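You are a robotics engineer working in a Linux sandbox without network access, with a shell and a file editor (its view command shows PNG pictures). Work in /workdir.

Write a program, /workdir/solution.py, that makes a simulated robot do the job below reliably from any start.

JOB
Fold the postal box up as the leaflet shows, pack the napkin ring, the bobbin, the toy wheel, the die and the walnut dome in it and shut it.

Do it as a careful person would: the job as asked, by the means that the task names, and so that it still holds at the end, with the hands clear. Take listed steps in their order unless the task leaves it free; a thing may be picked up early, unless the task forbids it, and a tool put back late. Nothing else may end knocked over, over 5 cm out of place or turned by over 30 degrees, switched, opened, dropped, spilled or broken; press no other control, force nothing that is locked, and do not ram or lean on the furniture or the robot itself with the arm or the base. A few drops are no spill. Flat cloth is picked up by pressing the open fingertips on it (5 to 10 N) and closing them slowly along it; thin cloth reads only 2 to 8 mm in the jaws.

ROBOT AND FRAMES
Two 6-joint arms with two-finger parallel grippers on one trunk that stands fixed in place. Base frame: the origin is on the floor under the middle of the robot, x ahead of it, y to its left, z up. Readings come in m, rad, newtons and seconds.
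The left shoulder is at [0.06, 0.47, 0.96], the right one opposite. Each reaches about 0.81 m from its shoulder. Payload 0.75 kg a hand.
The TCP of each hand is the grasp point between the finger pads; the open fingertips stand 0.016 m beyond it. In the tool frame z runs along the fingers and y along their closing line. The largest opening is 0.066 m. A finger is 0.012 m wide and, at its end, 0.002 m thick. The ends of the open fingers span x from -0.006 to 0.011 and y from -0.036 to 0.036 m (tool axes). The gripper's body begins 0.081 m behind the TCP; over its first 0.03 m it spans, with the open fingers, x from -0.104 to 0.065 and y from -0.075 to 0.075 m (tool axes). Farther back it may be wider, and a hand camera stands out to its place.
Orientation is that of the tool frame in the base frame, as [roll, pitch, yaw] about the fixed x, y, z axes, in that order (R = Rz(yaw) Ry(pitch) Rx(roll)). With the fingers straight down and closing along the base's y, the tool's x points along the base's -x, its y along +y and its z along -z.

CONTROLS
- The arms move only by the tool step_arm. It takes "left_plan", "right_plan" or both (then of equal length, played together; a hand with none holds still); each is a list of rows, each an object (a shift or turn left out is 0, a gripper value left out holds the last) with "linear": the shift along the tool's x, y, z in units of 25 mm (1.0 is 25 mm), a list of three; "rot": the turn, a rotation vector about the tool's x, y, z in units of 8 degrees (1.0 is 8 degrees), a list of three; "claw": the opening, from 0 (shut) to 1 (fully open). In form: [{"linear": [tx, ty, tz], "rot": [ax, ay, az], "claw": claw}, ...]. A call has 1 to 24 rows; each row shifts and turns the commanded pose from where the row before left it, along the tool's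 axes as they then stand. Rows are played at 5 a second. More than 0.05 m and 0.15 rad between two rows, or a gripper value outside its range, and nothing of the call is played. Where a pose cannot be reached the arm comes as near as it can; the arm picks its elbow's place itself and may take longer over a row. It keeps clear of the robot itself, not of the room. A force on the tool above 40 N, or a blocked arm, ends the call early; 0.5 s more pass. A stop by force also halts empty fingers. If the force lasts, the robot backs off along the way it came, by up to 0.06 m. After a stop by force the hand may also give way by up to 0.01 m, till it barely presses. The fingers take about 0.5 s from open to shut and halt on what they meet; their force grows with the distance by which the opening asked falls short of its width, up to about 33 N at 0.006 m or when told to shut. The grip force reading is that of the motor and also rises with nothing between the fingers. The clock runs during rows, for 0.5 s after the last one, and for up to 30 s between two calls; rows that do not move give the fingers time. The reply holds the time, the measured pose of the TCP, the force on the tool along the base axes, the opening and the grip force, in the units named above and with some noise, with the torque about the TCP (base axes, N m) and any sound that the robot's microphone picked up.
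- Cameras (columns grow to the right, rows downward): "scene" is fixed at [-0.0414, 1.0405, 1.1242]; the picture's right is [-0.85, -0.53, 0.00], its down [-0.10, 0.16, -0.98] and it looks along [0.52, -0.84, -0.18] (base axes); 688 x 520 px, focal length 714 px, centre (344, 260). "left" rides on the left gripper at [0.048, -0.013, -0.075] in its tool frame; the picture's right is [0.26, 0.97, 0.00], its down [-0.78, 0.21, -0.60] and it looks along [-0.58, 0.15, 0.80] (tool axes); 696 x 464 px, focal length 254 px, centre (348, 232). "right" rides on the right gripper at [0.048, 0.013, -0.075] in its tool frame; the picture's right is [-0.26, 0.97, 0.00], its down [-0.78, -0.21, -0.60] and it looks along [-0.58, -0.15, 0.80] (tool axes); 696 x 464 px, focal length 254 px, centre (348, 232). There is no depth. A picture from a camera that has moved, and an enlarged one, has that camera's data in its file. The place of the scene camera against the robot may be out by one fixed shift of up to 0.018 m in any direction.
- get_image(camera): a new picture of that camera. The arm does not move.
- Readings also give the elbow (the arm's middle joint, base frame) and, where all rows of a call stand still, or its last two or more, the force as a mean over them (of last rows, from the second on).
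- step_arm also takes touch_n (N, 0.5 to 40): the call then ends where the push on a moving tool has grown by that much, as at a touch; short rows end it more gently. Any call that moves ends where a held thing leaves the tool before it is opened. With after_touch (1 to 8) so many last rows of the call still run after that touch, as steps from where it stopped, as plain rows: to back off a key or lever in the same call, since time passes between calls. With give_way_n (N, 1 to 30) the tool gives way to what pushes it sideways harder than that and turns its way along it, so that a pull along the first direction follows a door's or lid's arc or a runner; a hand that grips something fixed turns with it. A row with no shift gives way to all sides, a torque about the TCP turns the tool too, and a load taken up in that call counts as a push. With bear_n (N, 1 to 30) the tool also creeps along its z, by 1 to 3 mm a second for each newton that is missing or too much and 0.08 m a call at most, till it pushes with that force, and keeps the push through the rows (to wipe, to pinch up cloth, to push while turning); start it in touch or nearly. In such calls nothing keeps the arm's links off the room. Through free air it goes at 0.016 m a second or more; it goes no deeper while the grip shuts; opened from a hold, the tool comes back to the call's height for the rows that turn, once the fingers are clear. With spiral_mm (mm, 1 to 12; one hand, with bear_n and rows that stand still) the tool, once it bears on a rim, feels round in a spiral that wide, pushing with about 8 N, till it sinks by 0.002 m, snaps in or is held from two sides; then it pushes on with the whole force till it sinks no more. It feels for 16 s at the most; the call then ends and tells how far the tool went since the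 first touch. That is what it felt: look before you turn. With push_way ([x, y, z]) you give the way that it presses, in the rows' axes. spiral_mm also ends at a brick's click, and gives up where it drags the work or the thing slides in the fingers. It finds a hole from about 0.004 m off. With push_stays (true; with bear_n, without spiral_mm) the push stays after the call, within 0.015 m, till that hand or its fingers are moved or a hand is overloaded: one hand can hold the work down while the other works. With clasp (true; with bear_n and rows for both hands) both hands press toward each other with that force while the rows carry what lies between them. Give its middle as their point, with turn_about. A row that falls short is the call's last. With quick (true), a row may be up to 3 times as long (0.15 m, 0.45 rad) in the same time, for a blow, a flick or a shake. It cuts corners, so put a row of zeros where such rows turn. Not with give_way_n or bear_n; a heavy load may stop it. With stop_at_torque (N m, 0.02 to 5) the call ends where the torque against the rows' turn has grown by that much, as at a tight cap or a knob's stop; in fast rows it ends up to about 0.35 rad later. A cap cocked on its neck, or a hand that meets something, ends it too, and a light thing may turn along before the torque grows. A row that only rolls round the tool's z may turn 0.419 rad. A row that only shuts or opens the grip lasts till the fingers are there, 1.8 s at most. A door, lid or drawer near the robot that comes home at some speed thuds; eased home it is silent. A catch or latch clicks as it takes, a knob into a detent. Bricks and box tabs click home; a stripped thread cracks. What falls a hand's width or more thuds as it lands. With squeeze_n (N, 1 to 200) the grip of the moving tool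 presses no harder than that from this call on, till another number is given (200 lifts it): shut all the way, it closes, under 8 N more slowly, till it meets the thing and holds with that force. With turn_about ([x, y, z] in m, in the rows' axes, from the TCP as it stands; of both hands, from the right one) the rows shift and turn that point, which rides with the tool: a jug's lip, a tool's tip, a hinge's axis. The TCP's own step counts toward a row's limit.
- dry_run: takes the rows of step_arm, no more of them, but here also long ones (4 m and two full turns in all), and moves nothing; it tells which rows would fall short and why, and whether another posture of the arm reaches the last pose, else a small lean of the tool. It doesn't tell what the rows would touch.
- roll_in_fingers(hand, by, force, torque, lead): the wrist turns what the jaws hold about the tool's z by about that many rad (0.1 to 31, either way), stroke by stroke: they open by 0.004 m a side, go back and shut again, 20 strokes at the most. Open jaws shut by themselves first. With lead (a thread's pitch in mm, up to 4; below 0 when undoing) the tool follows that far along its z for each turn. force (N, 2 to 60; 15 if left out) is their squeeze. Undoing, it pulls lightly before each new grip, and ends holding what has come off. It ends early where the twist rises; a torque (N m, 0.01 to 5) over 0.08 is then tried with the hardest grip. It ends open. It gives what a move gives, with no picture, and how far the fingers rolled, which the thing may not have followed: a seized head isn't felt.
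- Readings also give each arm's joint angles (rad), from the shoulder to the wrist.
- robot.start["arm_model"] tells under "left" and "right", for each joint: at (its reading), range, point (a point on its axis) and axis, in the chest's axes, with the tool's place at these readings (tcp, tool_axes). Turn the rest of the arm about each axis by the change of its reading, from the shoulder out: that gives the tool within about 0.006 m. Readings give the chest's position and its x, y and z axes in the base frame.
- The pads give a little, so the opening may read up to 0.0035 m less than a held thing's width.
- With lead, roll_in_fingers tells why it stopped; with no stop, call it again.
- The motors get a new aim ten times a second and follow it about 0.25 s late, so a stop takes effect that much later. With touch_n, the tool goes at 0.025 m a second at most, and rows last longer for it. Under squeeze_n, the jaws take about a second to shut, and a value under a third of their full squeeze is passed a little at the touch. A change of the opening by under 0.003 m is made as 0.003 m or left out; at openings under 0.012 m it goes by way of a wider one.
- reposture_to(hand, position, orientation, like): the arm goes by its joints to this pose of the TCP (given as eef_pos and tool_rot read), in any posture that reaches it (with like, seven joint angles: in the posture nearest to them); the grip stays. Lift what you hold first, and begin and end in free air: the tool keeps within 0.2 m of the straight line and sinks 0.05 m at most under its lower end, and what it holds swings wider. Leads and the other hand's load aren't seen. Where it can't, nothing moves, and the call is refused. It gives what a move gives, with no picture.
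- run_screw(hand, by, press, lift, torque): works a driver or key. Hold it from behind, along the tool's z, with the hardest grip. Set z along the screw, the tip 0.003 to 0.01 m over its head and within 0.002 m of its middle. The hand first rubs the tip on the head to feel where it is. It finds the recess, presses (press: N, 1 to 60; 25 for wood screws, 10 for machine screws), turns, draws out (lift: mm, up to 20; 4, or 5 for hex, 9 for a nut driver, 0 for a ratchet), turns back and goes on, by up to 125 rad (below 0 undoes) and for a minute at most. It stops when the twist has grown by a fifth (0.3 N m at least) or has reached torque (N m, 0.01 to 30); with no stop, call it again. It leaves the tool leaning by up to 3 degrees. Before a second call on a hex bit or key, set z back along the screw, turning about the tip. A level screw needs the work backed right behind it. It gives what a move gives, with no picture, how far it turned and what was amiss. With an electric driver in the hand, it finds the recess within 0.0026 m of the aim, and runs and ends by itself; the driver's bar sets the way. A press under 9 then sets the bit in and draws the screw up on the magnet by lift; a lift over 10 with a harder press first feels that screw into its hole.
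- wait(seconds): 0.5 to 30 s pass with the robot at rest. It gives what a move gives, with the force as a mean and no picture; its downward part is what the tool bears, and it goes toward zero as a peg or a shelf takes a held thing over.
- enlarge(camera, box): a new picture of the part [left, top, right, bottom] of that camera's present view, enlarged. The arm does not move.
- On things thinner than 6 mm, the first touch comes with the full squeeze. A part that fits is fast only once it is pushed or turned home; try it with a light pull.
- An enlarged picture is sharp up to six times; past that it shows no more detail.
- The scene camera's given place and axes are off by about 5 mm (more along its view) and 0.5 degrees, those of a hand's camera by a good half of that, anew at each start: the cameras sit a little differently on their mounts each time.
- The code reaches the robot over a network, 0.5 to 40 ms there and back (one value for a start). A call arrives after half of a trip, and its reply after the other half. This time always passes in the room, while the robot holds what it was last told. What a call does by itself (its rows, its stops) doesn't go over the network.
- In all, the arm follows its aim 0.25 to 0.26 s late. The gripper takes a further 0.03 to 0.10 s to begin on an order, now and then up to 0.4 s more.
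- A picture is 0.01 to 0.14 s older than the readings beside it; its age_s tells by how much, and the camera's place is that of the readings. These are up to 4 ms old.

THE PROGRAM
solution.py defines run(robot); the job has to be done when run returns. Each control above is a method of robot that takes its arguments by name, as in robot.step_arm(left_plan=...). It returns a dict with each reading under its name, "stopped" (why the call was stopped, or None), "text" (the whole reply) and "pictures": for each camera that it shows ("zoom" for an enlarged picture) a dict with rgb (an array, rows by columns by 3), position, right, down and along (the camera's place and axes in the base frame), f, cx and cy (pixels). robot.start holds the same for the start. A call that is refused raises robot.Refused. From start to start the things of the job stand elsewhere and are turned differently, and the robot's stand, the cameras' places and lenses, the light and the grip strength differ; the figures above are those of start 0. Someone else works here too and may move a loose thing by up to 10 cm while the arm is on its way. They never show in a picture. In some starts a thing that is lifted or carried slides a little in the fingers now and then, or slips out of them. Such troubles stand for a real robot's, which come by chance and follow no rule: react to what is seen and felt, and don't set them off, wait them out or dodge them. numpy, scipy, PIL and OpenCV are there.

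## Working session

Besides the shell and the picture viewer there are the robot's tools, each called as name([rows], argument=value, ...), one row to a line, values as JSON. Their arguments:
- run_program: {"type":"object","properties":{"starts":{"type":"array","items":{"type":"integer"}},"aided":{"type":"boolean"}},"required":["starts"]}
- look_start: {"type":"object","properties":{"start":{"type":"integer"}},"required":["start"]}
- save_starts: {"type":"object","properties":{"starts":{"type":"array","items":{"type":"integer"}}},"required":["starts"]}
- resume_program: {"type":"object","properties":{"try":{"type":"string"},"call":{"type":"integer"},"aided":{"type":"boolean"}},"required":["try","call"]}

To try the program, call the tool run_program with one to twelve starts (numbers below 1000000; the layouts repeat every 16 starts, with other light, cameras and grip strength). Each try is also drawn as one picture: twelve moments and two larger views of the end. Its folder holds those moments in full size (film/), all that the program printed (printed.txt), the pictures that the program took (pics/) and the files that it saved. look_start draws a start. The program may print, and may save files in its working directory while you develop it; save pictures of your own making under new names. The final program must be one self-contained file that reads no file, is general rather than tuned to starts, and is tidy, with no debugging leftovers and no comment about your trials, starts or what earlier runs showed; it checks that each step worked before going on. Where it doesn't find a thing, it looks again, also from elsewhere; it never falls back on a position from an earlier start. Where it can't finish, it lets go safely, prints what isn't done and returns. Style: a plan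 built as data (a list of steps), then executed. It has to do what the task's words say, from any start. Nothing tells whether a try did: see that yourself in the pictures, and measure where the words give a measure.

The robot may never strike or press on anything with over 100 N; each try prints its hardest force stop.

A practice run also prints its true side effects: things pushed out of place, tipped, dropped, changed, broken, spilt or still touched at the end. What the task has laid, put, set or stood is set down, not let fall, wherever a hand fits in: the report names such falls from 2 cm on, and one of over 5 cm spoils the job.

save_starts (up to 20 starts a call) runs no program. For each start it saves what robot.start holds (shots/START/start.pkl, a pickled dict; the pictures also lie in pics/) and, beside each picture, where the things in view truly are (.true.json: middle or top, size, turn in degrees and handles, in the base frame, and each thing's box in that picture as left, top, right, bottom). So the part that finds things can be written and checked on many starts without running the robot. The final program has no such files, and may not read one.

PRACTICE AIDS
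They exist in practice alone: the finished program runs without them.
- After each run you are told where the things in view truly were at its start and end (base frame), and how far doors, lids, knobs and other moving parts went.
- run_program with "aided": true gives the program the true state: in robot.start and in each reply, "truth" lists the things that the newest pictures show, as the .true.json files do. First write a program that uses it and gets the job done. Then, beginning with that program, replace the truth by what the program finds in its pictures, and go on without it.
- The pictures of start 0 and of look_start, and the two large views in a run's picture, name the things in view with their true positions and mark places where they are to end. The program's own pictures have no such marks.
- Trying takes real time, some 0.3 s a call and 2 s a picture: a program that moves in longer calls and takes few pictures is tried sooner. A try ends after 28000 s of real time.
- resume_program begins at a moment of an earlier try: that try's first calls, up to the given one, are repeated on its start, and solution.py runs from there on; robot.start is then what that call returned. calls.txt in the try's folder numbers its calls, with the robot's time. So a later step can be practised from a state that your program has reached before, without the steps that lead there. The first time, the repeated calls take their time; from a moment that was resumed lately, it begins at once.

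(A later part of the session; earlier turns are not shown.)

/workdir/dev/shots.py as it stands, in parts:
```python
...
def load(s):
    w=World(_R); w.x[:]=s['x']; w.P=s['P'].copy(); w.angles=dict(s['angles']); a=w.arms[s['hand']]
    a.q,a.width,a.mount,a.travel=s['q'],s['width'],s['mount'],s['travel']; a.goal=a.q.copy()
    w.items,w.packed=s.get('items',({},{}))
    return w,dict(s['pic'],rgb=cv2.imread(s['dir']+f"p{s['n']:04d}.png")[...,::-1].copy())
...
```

```bash
cd /workdir && grep -h "Trying" runs/09*/out.txt runs/10*/out.txt | sed -E 's/\(the readings.*//; s/row [0-9]+//; s/at [0-9]+ N//; s/(napkin ring|toy wheel|walnut dome|bobbin|die)/ITEM/g; s/(left|right) //g; s/Trying to [^:]*: //' | sort | uniq -c | sort -rn | head -40; ls runs | tail -60 | tr '\n' ' '; python - <<'E'
import pickle
s=pickle.load(open('/workdir/shots/1/start.pkl','rb'))
print([j['range'] for j in s['arm_model']['right']['joints']] if isinstance(s['arm_model']['right'],dict) and 'joints' in s['arm_model']['right'] else s['arm_model']['right'])
E
```

```text
     18 a move of the arm was stopped in  (hand): the force on the tool passed its limit  
     10 the ITEM was not where it had been seen.
      9 the finger does not get under the front wall.
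      7 there is no place for the box where the hands can do this.
      6 the box could not be brought into place.
      6 the arm fell short.
      5 there is no way to carry the ITEM.
      4 the box has moved.
      3 the ear is not in the fingers.
      3 the box is not where it was.
      2 the inner wall does not go over.
      2 the box is not pinned.
      2 the box can't be made out.
      2 the ITEM is not in the fingers.
      2 test.
      2 no hand can slide the box.
      1 the ear does not go round.
      1 the arm could not go on.
      1 the ITEM slipped out.
      1 the ITEM has moved.
      1 a move of the arm was stopped in  (hand): the arm was blocked (hand on something outside); the commanded pose is now the measured one.
087_start5 087_start6 087_start7 088_start2 089_start2 089_start3 090_start1 090_start2 090_start3 090_start4 090_start5 090_start6 091_start1 091_start2 091_start3 091_start4 091_start5 091_start6 092_start0 093_start0 094_start2 095_start2 096_start2 097_start2 098_start2 099_start1 099_start3 099_start4 099_start5 099_start6 099_start7 100_start4 101_start5 102_start5 103_start0 103_start10 103_start11 103_start12 103_start13 103_start14 103_start15 103_start2 103_start4 103_start6 103_start8 103_start9 104_start0 104_start13 104_start14 104_start15 104_start2 104_start4 104_start8 104_start9 105_start16 105_start17 105_start19 105_start21 105_start22 105_start30 {'at': [0.72745, 0.20595, 0.0, 1.41302, 0.00087, 1.53641, 0.72553], 'range': [[-3.05433, 3.05433], [-1.81514, 1.22173], [0.0, 0.0], [0.03491, 3.10669], [-3.05433, 3.05433], [-1.8326, 2.19911], [-3.05433, 3.05433]], 'point': [[0.06, -0.47, -0.048], [0.06, -0.47, 0.0], [0.06, -0.47, 0.0], [0.1494, -0.3904, 0.2815], [0.2986, -0.2576, 0.2718], [0.3732, -0.1912, 0.267], [0.372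, -0.1921, 0.1623]], 'axis': [[0.0, 0.0, 1.0], [-0.6649, 0.7469, 0.0], [0.0, 0.0, 0.0], [-0.6649, 0.7469, 0.0], [0.746, 0.6641, -0.0482], [-0.6649, 0.7469, 0.0009], [-0.0109, -0.0086, -0.9999]], 'slides': [False, False, False, False, False, False, False], 'tcp': [0.3711, -0.1929, 0.0673], 'tool_axes': [[-0.9999, -0.001, 0.0101], [-0.0011, 1.0, -0.0085], [-0.0101, -0.0086, -0.9999]]}
```

```bash
cd /workdir && grep -n "slipped\|not where\|has moved" runs/09*/out.txt runs/10*/out.txt | cut -c1-170; ls runs/105_start17/*.png | tail -30 | tr '\n' ' '; sed -n 1,94p src/g_survey.py
```

```text
runs/097_start2/out.txt:144:Trying to pack the bobbin: the bobbin was not where it had been seen.
runs/097_start2/out.txt:160:Trying to pack the toy wheel: the toy wheel was not where it had been seen.
runs/098_start2/out.txt:31:Trying to shut the lid: the box is not where it was.
runs/099_start3/out.txt:196:Trying to turn the left back ear in: the bobbin was not where it had been seen.
runs/099_start4/out.txt:55:Trying to fold the right side to 55 degrees: the toy wheel was not where it had been seen.
runs/099_start5/out.txt:138:Trying to turn the right front ear in: the box is not where it was.
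runs/099_start5/out.txt:551:Trying to shut the lid: the box has moved.
runs/099_start5/out.txt:575:Trying to shut the lid: the box has moved.
runs/103_start10/out.txt:488:Trying to shut the lid: the box has moved.
runs/103_start15/out.txt:94:Trying to fold the left side to 55 degrees: the box is not where it was.
runs/103_start4/out.txt:152:Trying to turn the right back ear in: the toy wheel was not where it had been seen.
runs/104_start13/out.txt:181:Trying to turn the left back ear in: the napkin ring was not where it had been seen.
runs/104_start15/out.txt:437:Trying to pack the bobbin: the bobbin has moved.
runs/104_start4/out.txt:29:Trying to fold the right side to 24 degrees: the bobbin was not where it had been seen.
runs/104_start4/out.txt:173:Trying to turn the left back ear in: the bobbin was not where it had been seen.
runs/105_start17/out.txt:135:Trying to turn the right front ear in: the toy wheel was not where it had been seen.
runs/105_start17/out.txt:443:Trying to pack the napkin ring: the napkin ring was not where it had been seen.
runs/105_start19/out.txt:175:Trying to turn the left back ear in: the box has moved.
runs/105_start30/out.txt:550:Trying to shut the lid: the toy wheel slipped out.
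runs/105_start17/p0714.png runs/105_start17/p0726.png runs/105_start17/p0732.png runs/105_start17/p0746.png runs/105_start17/p0751.png runs/105_start17/p0761.png runs/105_start17/p0766.png runs/105_start17/p0774.png runs/105_start17/p0776.png runs/105_start17/p0785.png runs/105_start17/p0790.png runs/105_start17/p0792.png runs/105_start17/p0794.png runs/105_start17/p0796.png runs/105_start17/p0798.png runs/105_start17/p0801.png runs/105_start17/p0803.png runs/105_start17/p0805.png runs/105_start17/p0809.png runs/105_start17/p0814.png runs/105_start17/p0816.png runs/105_start17/p0820.png runs/105_start17/p0822.png runs/105_start17/p0825.png runs/105_start17/p0827.png runs/105_start17/p0830.png runs/105_start17/p0835.png runs/105_start17/p0837.png runs/105_start17/p0841.png runs/105_start17/p0843.png 

# ---------------------------------------------------------------- finding the box and the table

CELL = 4 * MM
SHAPE = 100                                                     # half the side of a shape's mask, cells
GRID = np.stack([*np.meshgrid(np.arange(-0.1, 1.1, CELL), np.arange(-0.9, 0.9, CELL), indexing="ij")], -1)
GRID = np.dstack([GRID, np.full(GRID.shape[:2], TABLE)])


def on_table(view, c, R, image):
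    """An image as it lies on the table's plane, and which cells of it the picture shows."""
    px, depth = project(view.pic, c, R, GRID)
    mx, my = px.astype("f4").transpose(2, 0, 1)
    hidden = cv2.remap(view.hidden, mx, my, cv2.INTER_NEAREST, borderValue=1)
    mx[depth < 0.02] = -9
    return cv2.remap(image, mx, my, cv2.INTER_LINEAR), (hidden == 0) & (depth > 0.02)


def best_spot(evidence, shapes, allowed):
    """The best (score, cell, key) at which a shape covers evidence and has none round it. Shapes are masks by key."""
    rows, columns = (np.flatnonzero(allowed.any(k)) for k in (1, 0))
    window, best = np.s_[rows[0]:rows[-1] + 1, columns[0]:columns[-1] + 1], (-1, None, None)
    padded = cv2.copyMakeBorder(evidence.astype("f4"), *[SHAPE] * 4, cv2.BORDER_CONSTANT)
    padded = padded[rows[0]:rows[-1] + 1 + 2 * SHAPE, columns[0]:columns[-1] + 1 + 2 * SHAPE]
    for key, mask in shapes:
        ring = grown(mask, 5) - mask
        pattern = (mask / max(mask.sum(), 1) - ring / max(ring.sum(), 1)).astype("f4") / 2
        score = np.where(allowed[window], cv2.matchTemplate(padded, pattern, cv2.TM_CCORR), -1)
        if score.max() > best[0]:
            best = score.max(), GRID[window].reshape(-1, 3)[score.argmax(), :2], key
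    return best


def shape(polygons):
    mask = np.zeros((2 * SHAPE + 1,) * 2, "u1")
    for pts in polygons:
        cv2.fillPoly(mask, [np.round((pts[:, 1::-1] / CELL + SHAPE) * 8).astype("i4")], 1, shift=3)
    return mask


def search_box(view, c, R, angles, near, span, swing):
    """The box's place, within a span and a swing of another, that fits a picture best; with a score up to 1."""
    def shadow(heading):
        t, B = box_frame([*near[:2], heading])
        pts = [(PANELS[name]["poly"] @ E[:, :2].T + at) @ B.T + t for name, (E, at) in frames.items()]
        return heading, shape(c - t + (p - c) * ((c[2] - TABLE) / np.maximum(c[2] - p[:, 2:], 0.02)) for p in pts)

    frames, step = panel_frames(angles), 3 if swing < 90 else 6
    headings = near[2] + np.arange(-swing, swing + 1, step) * DEG
    allowed = np.linalg.norm(GRID[..., :2] - near[:2], axis=2) <= span
    score, at, heading = best_spot(on_table(view, c, R, view.evidence)[0], map(shadow, headings), allowed)
    return score, np.r_[at, heading]


def finger_mask(view, arm, opening):
    """Where a hand's fingers are in its picture."""
    pts = fingers_at(np.zeros(3), np.eye(3), opening)
    return view.drawn(*arm.mount, np.split(pts, 2))


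def overlook(world, hand, pts, worth, reach, lowest=0.0):
    """Go where a hand's camera shows the most of these points of the table. Gives the view and how well each shows."""
    arm, best = world.arms[hand], (0, None, None)
    screens = ROBOT + world.obstacles(hand)[len(world.fixed):]
    near = world.vantages(hand, worth @ pts / worth.sum(), reach, (0, 15, 30, 45), lowest)
    for pose, far in near[::len(near) // 150 + 1]:
        c, R = world.camera(hand, pose)
        px, depth = project(arm.view.pic, c, R, pts)
        x, y = np.clip(px, 0, arm.view.size - 1).astype(int).T
        shows = (px > 15).all(1) & (px < arm.view.size - 15).all(1) & (depth > 0) & (arm.view.hidden[y, x] == 0)
        shows &= distance(c + (pts - c)[:, None] * np.linspace(0.5, 0.93, 6)[:, None], screens).min(1) > 0
        shows = shows * ramp((c[2] - TABLE) / np.linalg.norm(pts - c, axis=1), 0.45, 0.9)
        best = max(best, (shows @ worth / worth.sum() / (1 + 0.08 * far), pose, shows), key=lambda option: option[0])
    if best[1] is None:
        return None, 0 * worth
    world.travel(hand, best[1])
    return View(world.picture(hand)), best[2]


def first_looks(world):
    """Find the blank and look the table over from high above, since nothing else is known yet."""
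    for hand, arm in world.arms.items():
        pic = world.robot.start["pictures"][hand]
        arm.mount, arm.view = fit_mount(pic, hand, arm.width)[0], View(pic)
        arm.view.hidden = grown(finger_mask(arm.view, arm, OPEN), 12)
        arm.swing([arm.q - [0, 0.25, 0, 0, 0, 0], arm.joints_for(*rest_pose(hand)[:2])])
    world.place[:] = 0.4, 0, 0
    world.search_scene()
    t, B = box_frame(world.place)
    away = np.sign(B[0, 1])                                     # the side of the blank that is far from the robot
    world.fixed = ROBOT + [block((-1, away * 0.2, 0), (1, away, 1), B, t), block((-1, -1, 0), (1, 1, 0.01), B, t)]
    pts = np.array([(u, v * away, 0) for u in np.arange(-0.3, 0.6, 0.05) for v in np.arange(-0.2, 0.35, 0.05)])
    blank, views = (np.abs(pts[:, 1]) < 0.13) & (pts[:, 0] < 0.2), []
```

```bash
cd /workdir && wc -l src/*.py && cat src/i_fold.py
```

```text
    91 src/a_math.py
    95 src/b_card.py
   238 src/c_vision.py
   302 src/d_arm.py
   156 src/e_space.py
   316 src/f_world.py
   158 src/g_survey.py
   161 src/h_things.py
   265 src/i_fold.py
   658 src/j_two.py
   198 src/k_items.py
   338 src/l_plan.py
    83 src/m_run.py
  3059 total


# ---------------------------------------------------------------- folding a panel with one hand
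# One fingertip pins the card beside the crease while the other takes the panel's edge up and over.
# Figures here are in mm and degrees.

LEVERS = {"side": 43, "wing": 35, "flap": 34, "inner wall": 43.5}


def sin(degrees):
    return np.sin(degrees * DEG)


def cos(degrees):
    return np.cos(degrees * DEG)


def bend(angles, name):
    """How far a panel is folded. The inner wall's two creases count as one."""
    return (angles[name] + (name == "inner wall") * angles["wall top"]) / DEG


def bent(angles, name, degrees):
    if name == "inner wall":
        return {**angles, name: degrees * DEG / 2, "wall top": degrees * DEG / 2}
    return {**angles, name: degrees * DEG}


def springs_back(name, peak):
    """The angle that a panel comes to rest at after being folded so far."""
    return 0.585 * (peak - (28 if name == "inner wall" else 14)) + 3


def jaw_gap(length, angle, pin, tilt):
    """The opening at which the outer finger touches the panel, the inner tip being so far from the crease."""
    along, normal = np.array([cos(angle), sin(angle)]), np.array([sin(angle), -cos(angle)])
    pts = np.r_[np.linspace(0, length, 200)[:, None] * along + 1.5 * normal, [length * along - 1.5 * normal]]
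    across, up = ((pts - (-pin, 1.5)) @ [[cos(tilt), -sin(tilt)], [sin(tilt), cos(tilt)]]).T
    return np.max((across - np.tan(5.5 * DEG) * up)[up >= 0], initial=0)


def following(length, pin, start, first_tilt, tilt):
    """The panel's angle while its edge keeps its place on the tilting finger."""
    up = length * sin(start - first_tilt) + pin * (sin(tilt) - sin(first_tilt))
    return tilt + np.arcsin(np.clip(up / length, -1, 1)) / DEG


def prying(length, pin, start, first_tilt, most):
    """The tilts that lift the edge till closing the fingers can take over."""
    tilts = [first_tilt]
    while tilts[-1] < most and (len(tilts) < 3 or following(length, pin, start, first_tilt, tilts[-1]) - tilts[-1] < 38):
        tilts.append(min(most, tilts[-1] + min(1 + 0.25 * (tilts[-1] - first_tilt), 3)))
    return tilts[1:]


def rolling(length, pin, tilt, angle, end, most):
    """Pairs of tilt and panel angle that roll the panel over, so that the outer tip at last keeps its place on it."""
    def on_arc(a):
        return np.arctan2(lever * sin(a), pin + lever * cos(a)) / DEG

    lever = np.clip(pin * sin(most), 0.6 * length, 0.77 * length)
    top = min(most, on_arc(np.arange(90, 180)).max())
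    angles = np.linspace(angle, end, int(max((top - tilt) / 3.5, (end - angle) / 7)) + 2)[1:]
    ramp = tilt + (top - tilt) * np.minimum((angles - angle) / max(min(end, top + 70) - angle, 25), 1)
    return np.column_stack([np.where(angles > 125, np.minimum(ramp, on_arc(angles)), ramp), angles])


class Jaws:
    """Poses of a hand that closes across a crease. Places are given outwards and upwards from the crease."""

    def __init__(self, name, angles, along, flip, lean):
        two = name == "inner wall"
        at, self.out, self.up, self.axis = crease("wall top" if two else name, angles)
        self.at = at + (self.axis * along + self.out * 3.5 * two) * MM
        self.flip, self.lean = flip, lean

    def inner(self, tilt, opening, out, up=None):
        T = turn(self.axis * tilt * DEG)
        R = axes(T @ -self.up, self.flip * (T @ self.out)) @ turn(Y_ * self.lean * DEG)
        up = (1.5 + max(0, 2 * sin(tilt)) if up is None else up) + 4.8 * abs(sin(self.lean))
        return self.at + (self.out * out + self.up * up) * MM - R @ (TIP - Y_ * self.flip * opening * MM / 2), R, opening * MM

    def outer(self, tilt, opening, out, up=-1.5):
        return self.inner(tilt, opening, out - opening * cos(tilt), up - opening * sin(tilt))

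    def landed(self, world, arm):
        """The same jaws at the place along the crease where the hand has come down."""
        jaws = copy(self)
        jaws.at = self.at + self.axis * ((world.point_in_box(arm.tip()) - self.at) @ self.axis)
        return jaws

    def tip(self, world, arm, finger):
        """Where the inner (-1) or outer (1) fingertip is."""
        at = (world.point_in_box(arm.tip(finger * self.flip)) - self.at) / MM
        return at @ self.out, at @ self.up - 4.8 * abs(sin(self.lean))


class Fold:
    """One stroke, repeated if need be, that leaves a panel resting at no less than an angle."""

    tries = 5

    def __init__(self, name, least, aim, exact=False):
        self.name, self.least, self.aim, self.exact = name, least, aim, exact
        self.length = next(length for kind, length in LEVERS.items() if kind in name)
        self.what = f"fold the {name} to {least} degrees"
        self.panels = ["wall top"] * (name == "inner wall") + [name]
        self.stiff = exact and "side" in name                   # its ears meet the flat walls, so it needs a long lever
        self.extra = 0.0                                        # what the last stroke fell short by
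        self.squeeze = 17 + (43 - min(self.length, 43)) / 4     # too little drops the edge, too much slides the card

    def done(self, world):
        return bend(world.angles, self.name) >= self.least

    def result(self, angles):
        return self.left_at(angles, self.aim)

    def left_at(self, angles, degrees):
        """The card's angles after a stroke. The flat walls bend a side's ears back as it goes over."""
        ears = {NAMES[k]: -13 * DEG for k in CARRIED[self.name][1:] if self.stiff}
        return bent({**angles, **ears}, self.name, max(degrees, bend(angles, self.name)))

    def reach(self, start):
        """Where the outer tip passes the edge and comes down, the opening, the first tilt and the stroke's last angle."""
        passing = self.length * cos(start) + 4 + 2 * sin(start)
        out = passing - 4 * self.stiff
        opening = 66 if self.stiff else min(66, out + self.length + 2)
        end = 150 if self.stiff else 180 if opening - out > 0.85 * self.length else 135
        if self.exact:
            end = min(end, (self.aim + self.extra - springs_back(self.name, 0)) / 0.585 + 4)
        return passing, out, opening, -np.arcsin(3 / opening) / DEG, end

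    def ways(self, angles):
        start = bend(angles, self.name)
        passing, out, opening, first, end = self.reach(start)
        pin, ways = opening - out, []
        others = panel_solids(angles, 8 * MM, [NAMES[k] for k in CARRIED[self.name]])
        near = panel_solids(angles, 3 * MM, [NAMES[k] for k in CARRIED[self.name]] + ["wall top"])
        rims = edge_points(angles, ~np.isin(EDGE_PANEL, CARRIED[self.name]))[0]
        tilts = (44, 39, 34) if start < 50 else (40, 35, 30) if self.stiff else (35, 30)
        places = (0,) if "wall" in self.name else (0, 25, -25)
        for most, along, flip, lean in product(tilts, places, (1, -1), (0, 10, -10, 20, -20, 30, -30)):
            jaws = Jaws(self.name, angles, along, flip, lean)
            last = min(end, most + 90)
            poses = [jaws.outer(first, opening, passing, 60), jaws.outer(first, opening, out),
                     jaws.inner(most * 0.6, opening - 10, -pin), jaws.inner(most, jaw_gap(self.length, last, pin, most), -pin)]
            gap = min(distance(rims, hand_solids(*pose)[:len(HAND_BLOCKS)]).min() for pose in poses[1:]) / MM
            cost = (abs(lean) / 40) ** 2 + abs(along) / 250 + (tilts[0] - most) / 35 + max(0, 12 - gap) / 40
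            way = Way(poses, cost, [jaws.at, jaws.at - jaws.out * pin * MM], jaws=jaws, most=most)
            if gap > 6 and way.room(others, near) > 0:
                ways.append(way)
        return ways

    def do(self, world, way):
        arm, jaws, length = world.arms[way.hand], way.jaws, self.length
        passing, out, opening, tilt, end = self.reach(bend(world.angles, self.name))
        world.travel(arm.hand, world.to_base(jaws.outer(tilt, opening, passing, 60)))
        world.look(arm.hand, self.panels)
        start = angle = bend(world.angles, self.name)
        if self.done(world):
            return
        passing, out, opening, tilt, end = self.reach(start)
        landing = world.to_base((jaws.at + jaws.out * out * MM, np.eye(3)))[0]
        under = 4 * (start < 10 and distance(landing, [world.table]) > 14 * MM)     # beyond the table's edge
        tilt -= np.arcsin(under / opening) / DEG
        finger = -jaws.flip * (1 if under else 0.4)
        pose = world.to_base(jaws.outer(tilt, opening, out, -1.5 - under))
        arm.move([world.to_base(jaws.outer(tilt, opening, passing, 30)), raised(pose, 12 * MM)], free=True)
        arm.settle(*raised(pose, 9 * MM)[:2], tries=1)
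        arm.move([pose], step=3 * MM, rest=0)
        arm.bear(pose, 11, finger, (1,))
        jaws, opening = jaws.landed(world, arm), arm.width / MM
        pin = -jaws.tip(world, arm, -1)[0]
        note(world, arm, "touch")
        pose, arm.opening = world.to_base(jaws.inner(tilt, opening, -pin)), arm.width
        if start - tilt < 38:
            pose = world.to_base(jaws.inner(tilt, min(opening - 3.1, jaw_gap(length, start, pin, tilt) + 1), -pin))
            arm.press([pose], 11, finger, squeeze_n=8)
            arm.boost = min(arm.boost, 3)
        arm.bear(pose, 26 if start - tilt < 38 else 20, finger, (0.8, 1))
        note(world, arm, "down")
        pin = -jaws.tip(world, arm, -1)[0]
        inner = -pin
        if start - tilt < 38:
            tilt, angle, pin, inner = self.pry(world, arm, jaws, start, tilt, pin, way.most)
        if angle - tilt > 33:
            tilt, angle = self.roll(world, arm, jaws, tilt, angle, pin, inner, end, way.most)
        opening, inner = min(66, arm.width / MM + 8), jaws.tip(world, arm, -1)[0]
        arm.opening = arm.width + MM
        arm.press([world.to_base(jaws.inner(tilt, opening, inner))], 12, -jaws.flip)
        arm.move([world.to_base(jaws.inner(tilt, opening, inner, 10)), world.to_base(jaws.inner(0, 66, inner, 60))],
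                 step=10 * MM, spin=5 * DEG)
        world.angles = self.left_at(world.angles, springs_back(self.name, angle))
        world.disturbed()
        was = world.to_base((jaws.at, np.eye(3)))[0]
        world.inspect(arm.hand, self.panels)
        if angle < 45:
            self.squeeze += 3 if (world.point_in_box(was) - jaws.at) @ jaws.out < 3 * MM else -2
        if start > 50:
            self.extra = np.clip(self.extra + self.aim - bend(world.angles, self.name), 0, 12)

    def pry(self, world, arm, jaws, start, first, pin, most):
        """Pinch the edge lightly and tilt the hand about the inner tip."""
        def gap(t):
            return jaw_gap(self.length, following(self.length, pin, start, first, t), pin, t)

        squeeze, tilt = self.squeeze - 0.3 * (start - first), first
        arm.grip((gap(first) - 10) * MM, squeeze_n=squeeze)
        for _ in range(3):
            if arm.squeeze < 0.6 * squeeze:
                arm.grip(arm.opening)
        inner, inwards = jaws.tip(world, arm, -1)[0], -box_frame(world.place)[1] @ jaws.out
        pin += np.clip(arm.width / MM - gap(first) + 1.5, -8, 0)
        tilts = prying(self.length, pin, start, first, most)
        for part in np.array_split(tilts, max(1, len(tilts) // 3)):
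            off = arm.width / MM - gap(tilt)
            shut = min(arm.opening, (gap(part[-1]) + off - 6) * MM)
            shut = arm.opening if arm.opening - shut < 0.1 * MM else min(shut, arm.opening - 3.1 * MM)
            arm.play([(arm.joints_for(*world.to_base(jaws.inner(t, gap(t) + off, inner))[:2]), shut, 28, -jaws.flip,
                       inwards * np.interp(t - first, (0, 3, 8, 28), (0, 6, 6, 4))) for t in part],
                     squeeze_n=max(4, squeeze - 0.5 * max(0, part.mean() - 8)))
            arm.adapt(28)
            tilt = part[-1]
            note(world, arm, f"pry {tilt:.0f} {gap(tilt) + off:.1f}", 2)
            if arm.width / MM - gap(tilt) - off < -4:
                break
        return tilt, following(self.length, pin, start, first, tilt), pin, inner

    def roll(self, world, arm, jaws, tilt, angle, pin, inner, end, most):
        """Close the fingers to take the panel over, then let it come back slowly."""
        def at(t, a, tight=1.5):
            gap = min(66, jaw_gap(self.length, a, pin, t))
            return *world.to_base(jaws.inner(t, gap - tight / 2, inner))[:2], max(gap - tight, 0) * MM

        angles = np.arange(angle, max(end, angle + 1))
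        angle = angles[np.argmin([abs(jaw_gap(self.length, a, pin, tilt) - arm.width / MM) for a in angles])]
        arm.opening, path, passed = arm.width, rolling(self.length, pin, tilt, angle, max(end, angle + 1), most), []
        for part in np.array_split(path, (len(path) + 3) // 4):
            arm.press([at(*step) for step in part], 21 if part[-1][1] < 162 else 13, -jaws.flip, squeeze_n=12, spin=5 * DEG)
            passed += list(part)
            note(world, arm, f"roll {part[-1][0]:.0f} {part[-1][1]:.0f} {arm.opening / MM:.1f}", 2)
            if arm.width - arm.opening > 5 * MM:
                break
        peak, arm.opening = passed[-1][1], arm.width
        if self.stiff and peak > 140:
            peak = self.crush(world, arm, jaws, passed[-1][0])
        loose = max(max(t for t, _ in passed) + 35, springs_back(self.name, peak) + 8)
        back = [step for step in passed[::-1] if step[1] > loose][1::2]
        back.append((back[-1][0] if back else passed[-1][0], min(loose, peak)))
        arm.boost = min(arm.boost, 2)
        arm.press([at(*step, 0) for step in back], 15, -jaws.flip, spin=6 * DEG, step=8 * MM)
        return back[-1][0], peak

    def crush(self, world, arm, jaws, tilt):
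        """Bear on the panel with the outer fingertip alone. Gives the angle that it goes to."""
        out, up = jaws.tip(world, arm, 1)
        pose = world.to_base(jaws.outer(tilt - 12, arm.width / MM, out - 1.5, up - 3))
        arm.boost = 0.0
        for force in (20, 25 + self.extra / 3, 28 + self.extra / 3, 28 + self.extra / 3):
            if arm.force[2] < 28:
                arm.press([pose], force, jaws.flip, squeeze_n=22, spin=6.5 * DEG)
                arm.boost = min(arm.boost, 3)
                note(world, arm, "crush")
        out, up = jaws.tip(world, arm, 1)
        return np.arctan2(up - 3, out) / DEG
```

```bash
cd /workdir && cat src/k_items.py
```

```text
# ---------------------------------------------------------------- carrying the things

GRIPS = {"napkin ring": (15, 7), "bobbin": (28, 10), "toy wheel": (12, 5), "die": (17, 7),
         "walnut dome": (10, 3)}                                # height of the hold and the tips' way past it, mm
LEANS = (0, 12, -12, 24, -24, 34, -34, 42, -42, 49, -49)
YAWS = np.arange(0, 360, 15) * DEG


def holding(name, at, lean, yaws, floor=TABLE):
    """Tool poses that hold a thing standing at a place, closing along each of the yaws."""
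    R = box_frame(np.outer(yaws, UP))[1] @ axes(-UP, X_) @ turn(Y_ * lean * DEG)
    height, past = np.array(GRIPS[name]) * MM
    return np.asarray(at)[..., None, :2] @ np.eye(2, 3) + UP * (floor + height) + R @ (UP * past - TIP), R


def hovering(p, R):
    """Where the tool waits over a hold, with the thing in its camera's sight."""
    return p + UP * 0.04 - R[..., 2] * 0.025


def hold_scores(world, hand, name, at, lean, yaws, opening, floor=TABLE, card=True):
    """How well a hand can hold a thing at a place, at each yaw; 1 is ample."""
    p, R = holding(name, at, lean, yaws, floor)
    p, R = np.stack([p, hovering(p, R)], 1), np.stack([R, R], 1)
    q = world.arms[hand].joints_for(p, R)
    score = np.minimum(joint_margin(q) / 0.12, 1.3)
    i = np.flatnonzero(score > 0)
    if len(i):
        solids = world.obstacles(hand, but=name, arms=False, thick=HALF * card)
        gaps = [distance(placed(BODY, p[i], R[i]), solids) / 0.02, distance(fingers_at(p[i], R[i], opening), solids) / 0.006,
                (distance(link_points(hand, q[i], p[i], R[i]), solids) - 0.035) / 0.02,
                (placed(CORNERS, p[i], R[i])[..., 2] - TABLE) / 0.02]
        score[i] = np.min([score[i], *(gap.min((1, 2)) for gap in gaps)], 0)
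    return score - (lean / 75) ** 2


def pick_yaws(world, name):
    """The ways in which the fingers may close on a thing, and what each costs. They set a die square by themselves."""
    if name != "die":
        return YAWS, 0
    askew = np.tile([0, 8, -8, 16, -16], 4)
    return world.items[name][2] + (np.repeat(range(0, 360, 90), 5) + askew) * DEG, (askew / 28) ** 2


def picks(world, name, card=True):
    """The scores and yaws of each hand and lean that can pick a thing up."""
    found, (yaws, cost) = {}, pick_yaws(world, name)
    for hand, lean in product(HANDS, LEANS):
        opening = min(OPEN, ITEMS[name][0] * MM + 0.022)
        score = hold_scores(world, hand, name, world.items[name], lean, yaws, opening, card=card) - cost
        if score.max() > 0:
            found[hand, lean] = score, yaws
    return found


def transport(world, name, options, to, floor=TABLE):
    """The best (score, hand, lean, yaw at the thing, yaw at the place) to bring a thing to a place."""
    best = (0, None)
    for (hand, lean), (first, yaws) in options.items():
        if first.max() > best[0]:
            second = hold_scores(world, hand, name, to, lean, YAWS, ITEMS[name][0] * MM + 0.008, floor)
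            arm = world.arms[hand]
            (pa, Ra), (pb, Rb) = holding(name, world.items[name], lean, yaws), holding(name, to, lean, YAWS)
            qa, qb = np.nan_to_num(arm.joints_for(pa, Ra)), np.nan_to_num(arm.joints_for(pb, Rb))
            far = 0.1 * np.abs(qa[:, None] - qb).max(2) + 0.02 * np.abs(qa - arm.goal).max(1)[:, None]
            score = np.minimum(first[:, None], second) / (1 + far)
            for i, j in zip(*np.unravel_index(np.argsort(-score, None)[:4], score.shape)):
                if score[i, j] > best[0] and world.passage(hand, name, (pa[i], Ra[i]), (pb[j], Rb[j]), 0.05 * (floor > TABLE)):
                    best = score[i, j], hand, lean, yaws[i], YAWS[j]
    return best if best[1] else None


def carry(world, name, to, slot=None):
    """Bring a thing to a place on the table, or to a slot in the box. If that fails, it is set down where it was."""
    width, floor = ITEMS[name][0] * MM, TABLE + 2 * HALF * (slot is not None)
    choice = transport(world, name, picks(world, name), to, floor)
    if choice is None:
        raise Failed(f"no hand can bring the {name} there")
    _, hand, lean, yaw, last_yaw = choice
    arm, was, low = world.arms[hand], world.items[name].copy(), 0.0

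    def pose(at, yaw, level_of, up=0.0):
        p, R = holding(name, at, lean, [yaw], level_of)
        return p[0] + UP * (up + low), R[0]

    def set_down(at, yaw, level_of):
        arm.move([pose(at, yaw, level_of, 12 * MM)], free=True)
        arm.move([pose(at, yaw, level_of, -MM)], step=3 * MM)
        arm.insist((*pose(at, yaw, level_of, -MM), arm.opening), 0, np.zeros(3), within=4 * MM)
        arm.load, solids = None, world.obstacles(hand, name, arms=False, thick=HALF)
        roomy = [by for by in (0.02, 0.014) if distance(fingers_at(*arm.pose(), arm.width + by), solids).min() > 3 * MM]
        arm.grip(min(OPEN, arm.width + max(roomy, default=0.009)), squeeze_n=200)
        world.items[name] = np.r_[at[:2], yaw]
        if world.boxed(at):
            world.packed[name] = world.items.pop(name)
        p, R = pose(at, yaw, level_of)
        arm.move([(p + UP * 0.035, R), (hovering(p, R), R)], step=10 * MM)
        note(world, arm, "left " + name, 2)

    world.rest(arm.other.hand)
    p, R = pose(was, yaw, TABLE)
    world.travel(hand, (hovering(p, R), R, OPEN))
    spot(world, hand, name)
    at = world.items[name]
    if np.linalg.norm((at - was)[:2]) > 15 * MM:
        raise Moved(f"the {name} has moved")
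    if name == "die":
        askew = wrap(4 * (at[2] - yaw)) / 4
        yaw += askew - np.clip(askew, -16 * DEG, 16 * DEG)
    arm.move([(*pose(at, yaw, TABLE, 0.03), min(OPEN, width + 0.022))], free=True)
    arm.move([pose(at, yaw, TABLE)], free=True)
    arm.grip(0, squeeze_n=18)
    note(world, arm, "took " + name, 2)
    if not width - 14 * MM < arm.width < width + 6 * MM:
        raise Failed(f"the {name} is not in the fingers")
    low, arm.load = arm.pose()[0][2] - pose(at, yaw, TABLE)[0][2], (name, arm.width)
    try:
        world.ferry(hand, name, pose(at, yaw, TABLE), pose(to, last_yaw, TABLE), 0.05 * (slot is not None))
        if slot is not None:
            heading = world.place[2]
            world.look(hand, held=[body + arm.tip() * UP - UP * (TABLE + GRIPS[name][0] * MM) for body in item_bodies(name, arm.tip())])
            to, last_yaw = world.to_base((np.r_[slot, 0], np.eye(3)))[0], last_yaw + world.place[2] - heading
        set_down(to, last_yaw, floor)
    except Failed:
        if name in world.items:
            world.items[name] = np.r_[arm.tip()[:2], 0]
        if arm.load:
            arm.opening, (p, R) = 0.0, arm.pose()
            arm.move([(p * [1, 1, 0] + UP * pose(at, yaw, TABLE, 0.062)[0][2], R)])
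            world.ferry(hand, name, raised(arm.pose(), -0.062), pose(at, yaw, TABLE), 0)
            set_down(at, yaw, TABLE)
        raise
    return hand


class Pack:
    """Set a thing down in the box. The things stand like the five on a die, so the fingers fit between them."""

    tries, panels = 5, ()
    SLOTS = {"napkin ring": (-38, -34), "bobbin": (-3, 0), "toy wheel": (-38, 34), "die": (32, -34), "walnut dome": (32, 34)}

    def __init__(self, name):
        self.name, self.what, self.slot = name, f"pack the {name}", np.array(self.SLOTS[name]) * MM
        self.known, self.relays = {}, list(product(HANDS, HANDS))   # which hand may leave the thing for which

    def done(self, world):
        return self.name in world.packed

    def result(self, angles):
        return angles

    def ways(self, angles):
        before = list(self.SLOTS.items())[:list(ITEMS).index(self.name)]
        walls, ways = panel_solids(angles, 2.5 * MM), []
        others = walls + [item_solid(name, np.array(slot) * MM, HALF) for name, slot in before]
        for lean in LEANS:
            for pose in zip(*holding(self.name, self.slot, lean, YAWS[::2], HALF), [(ITEMS[self.name][0] + 8) * MM] * 12):
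                ways.append(Way([raised(pose, 0.06), pose], (lean / 70) ** 2, [(*self.slot, 0)], lean=lean))
        return [way for way in ways if way.room(walls) > 6 * MM and way.room((), others) > MM]

    def fetching(self, world, angles, places):
        """For each hand and lean, how well the thing can be picked up with the box at each place."""
        (t, B), walls, scores = box_frame(places), panel_solids(angles, HALF), {}
        near = np.flatnonzero(np.linalg.norm(places[:, :2] - world.items[self.name][:2], axis=1) < 0.34)
        for key, (score, yaws) in picks(world, self.name, card=False).items():
            best = np.argsort(-score)[:8]
            p, R = holding(self.name, world.items[self.name], key[1], yaws[best])
            pts = np.concatenate([placed(CORNERS, p, R), fingers_at(p, R, OPEN)[:, FINGER_CORNERS]], 1)
            gaps = distance((pts[:, None] - t[near, None]) @ B[near], walls).min(2)
            scores[key] = np.full(len(places), score.max())
            scores[key][near] = np.minimum(score[best, None], gaps / 0.02 - 0.3).max(0)
        return scores

    def scores(self, world, ways, angles, places):
        """How well the thing can be packed with the box at each place: in one go, or by taking it anew on the way."""
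        def put():
            return {(hand, lean): np.max([fitness(way, hand, places, world, world.fixed) for way in ways if way.lean == lean], 0)
                    for hand in HANDS for lean in {way.lean for way in ways}}

        puts = remembered(self.known, (places,), put)
        takes = remembered(self.known, (places, *world.items.values()), lambda: self.fetching(world, angles, places))
        none = [np.full(len(places), -1.0)]
        anew = [0.6 * np.minimum(np.max([takes[key] for key in takes if key[0] == first] + none, 0),
                                 np.max([puts[key] for key in puts if key[0] == second and abs(key[1]) < 30] + none, 0))
                for first, second in self.relays]
        return np.max([np.minimum(takes[key], puts[key]) for key in takes if key in puts] + anew + none, 0)

    def do(self, world, way, planner):
        others = [world.point_in_box(np.r_[at[:2], 0])[:2] for at in world.packed.values()] + [(1, 1)]
        slots = np.array([self.SLOTS[self.name], *self.SLOTS.values(), *product(range(-50, 41, 5), range(-45, 46, 5))]) * MM
        slot = slots[np.minimum(cKDTree(others).query(slots)[0], 0.044).argmax()]
        to = world.to_base((np.r_[slot, 0], np.eye(3)))[0]
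        if (transport(world, self.name, picks(world, self.name), to, TABLE + 2 * HALF) or [0])[0] < ENOUGH / 2:
            if not planner.bring_nearer(self.name, to):
                self.relays = [(hand, hand) for hand in HANDS] * (len(self.relays) > 2)
        carry(world, self.name, to, slot)
```

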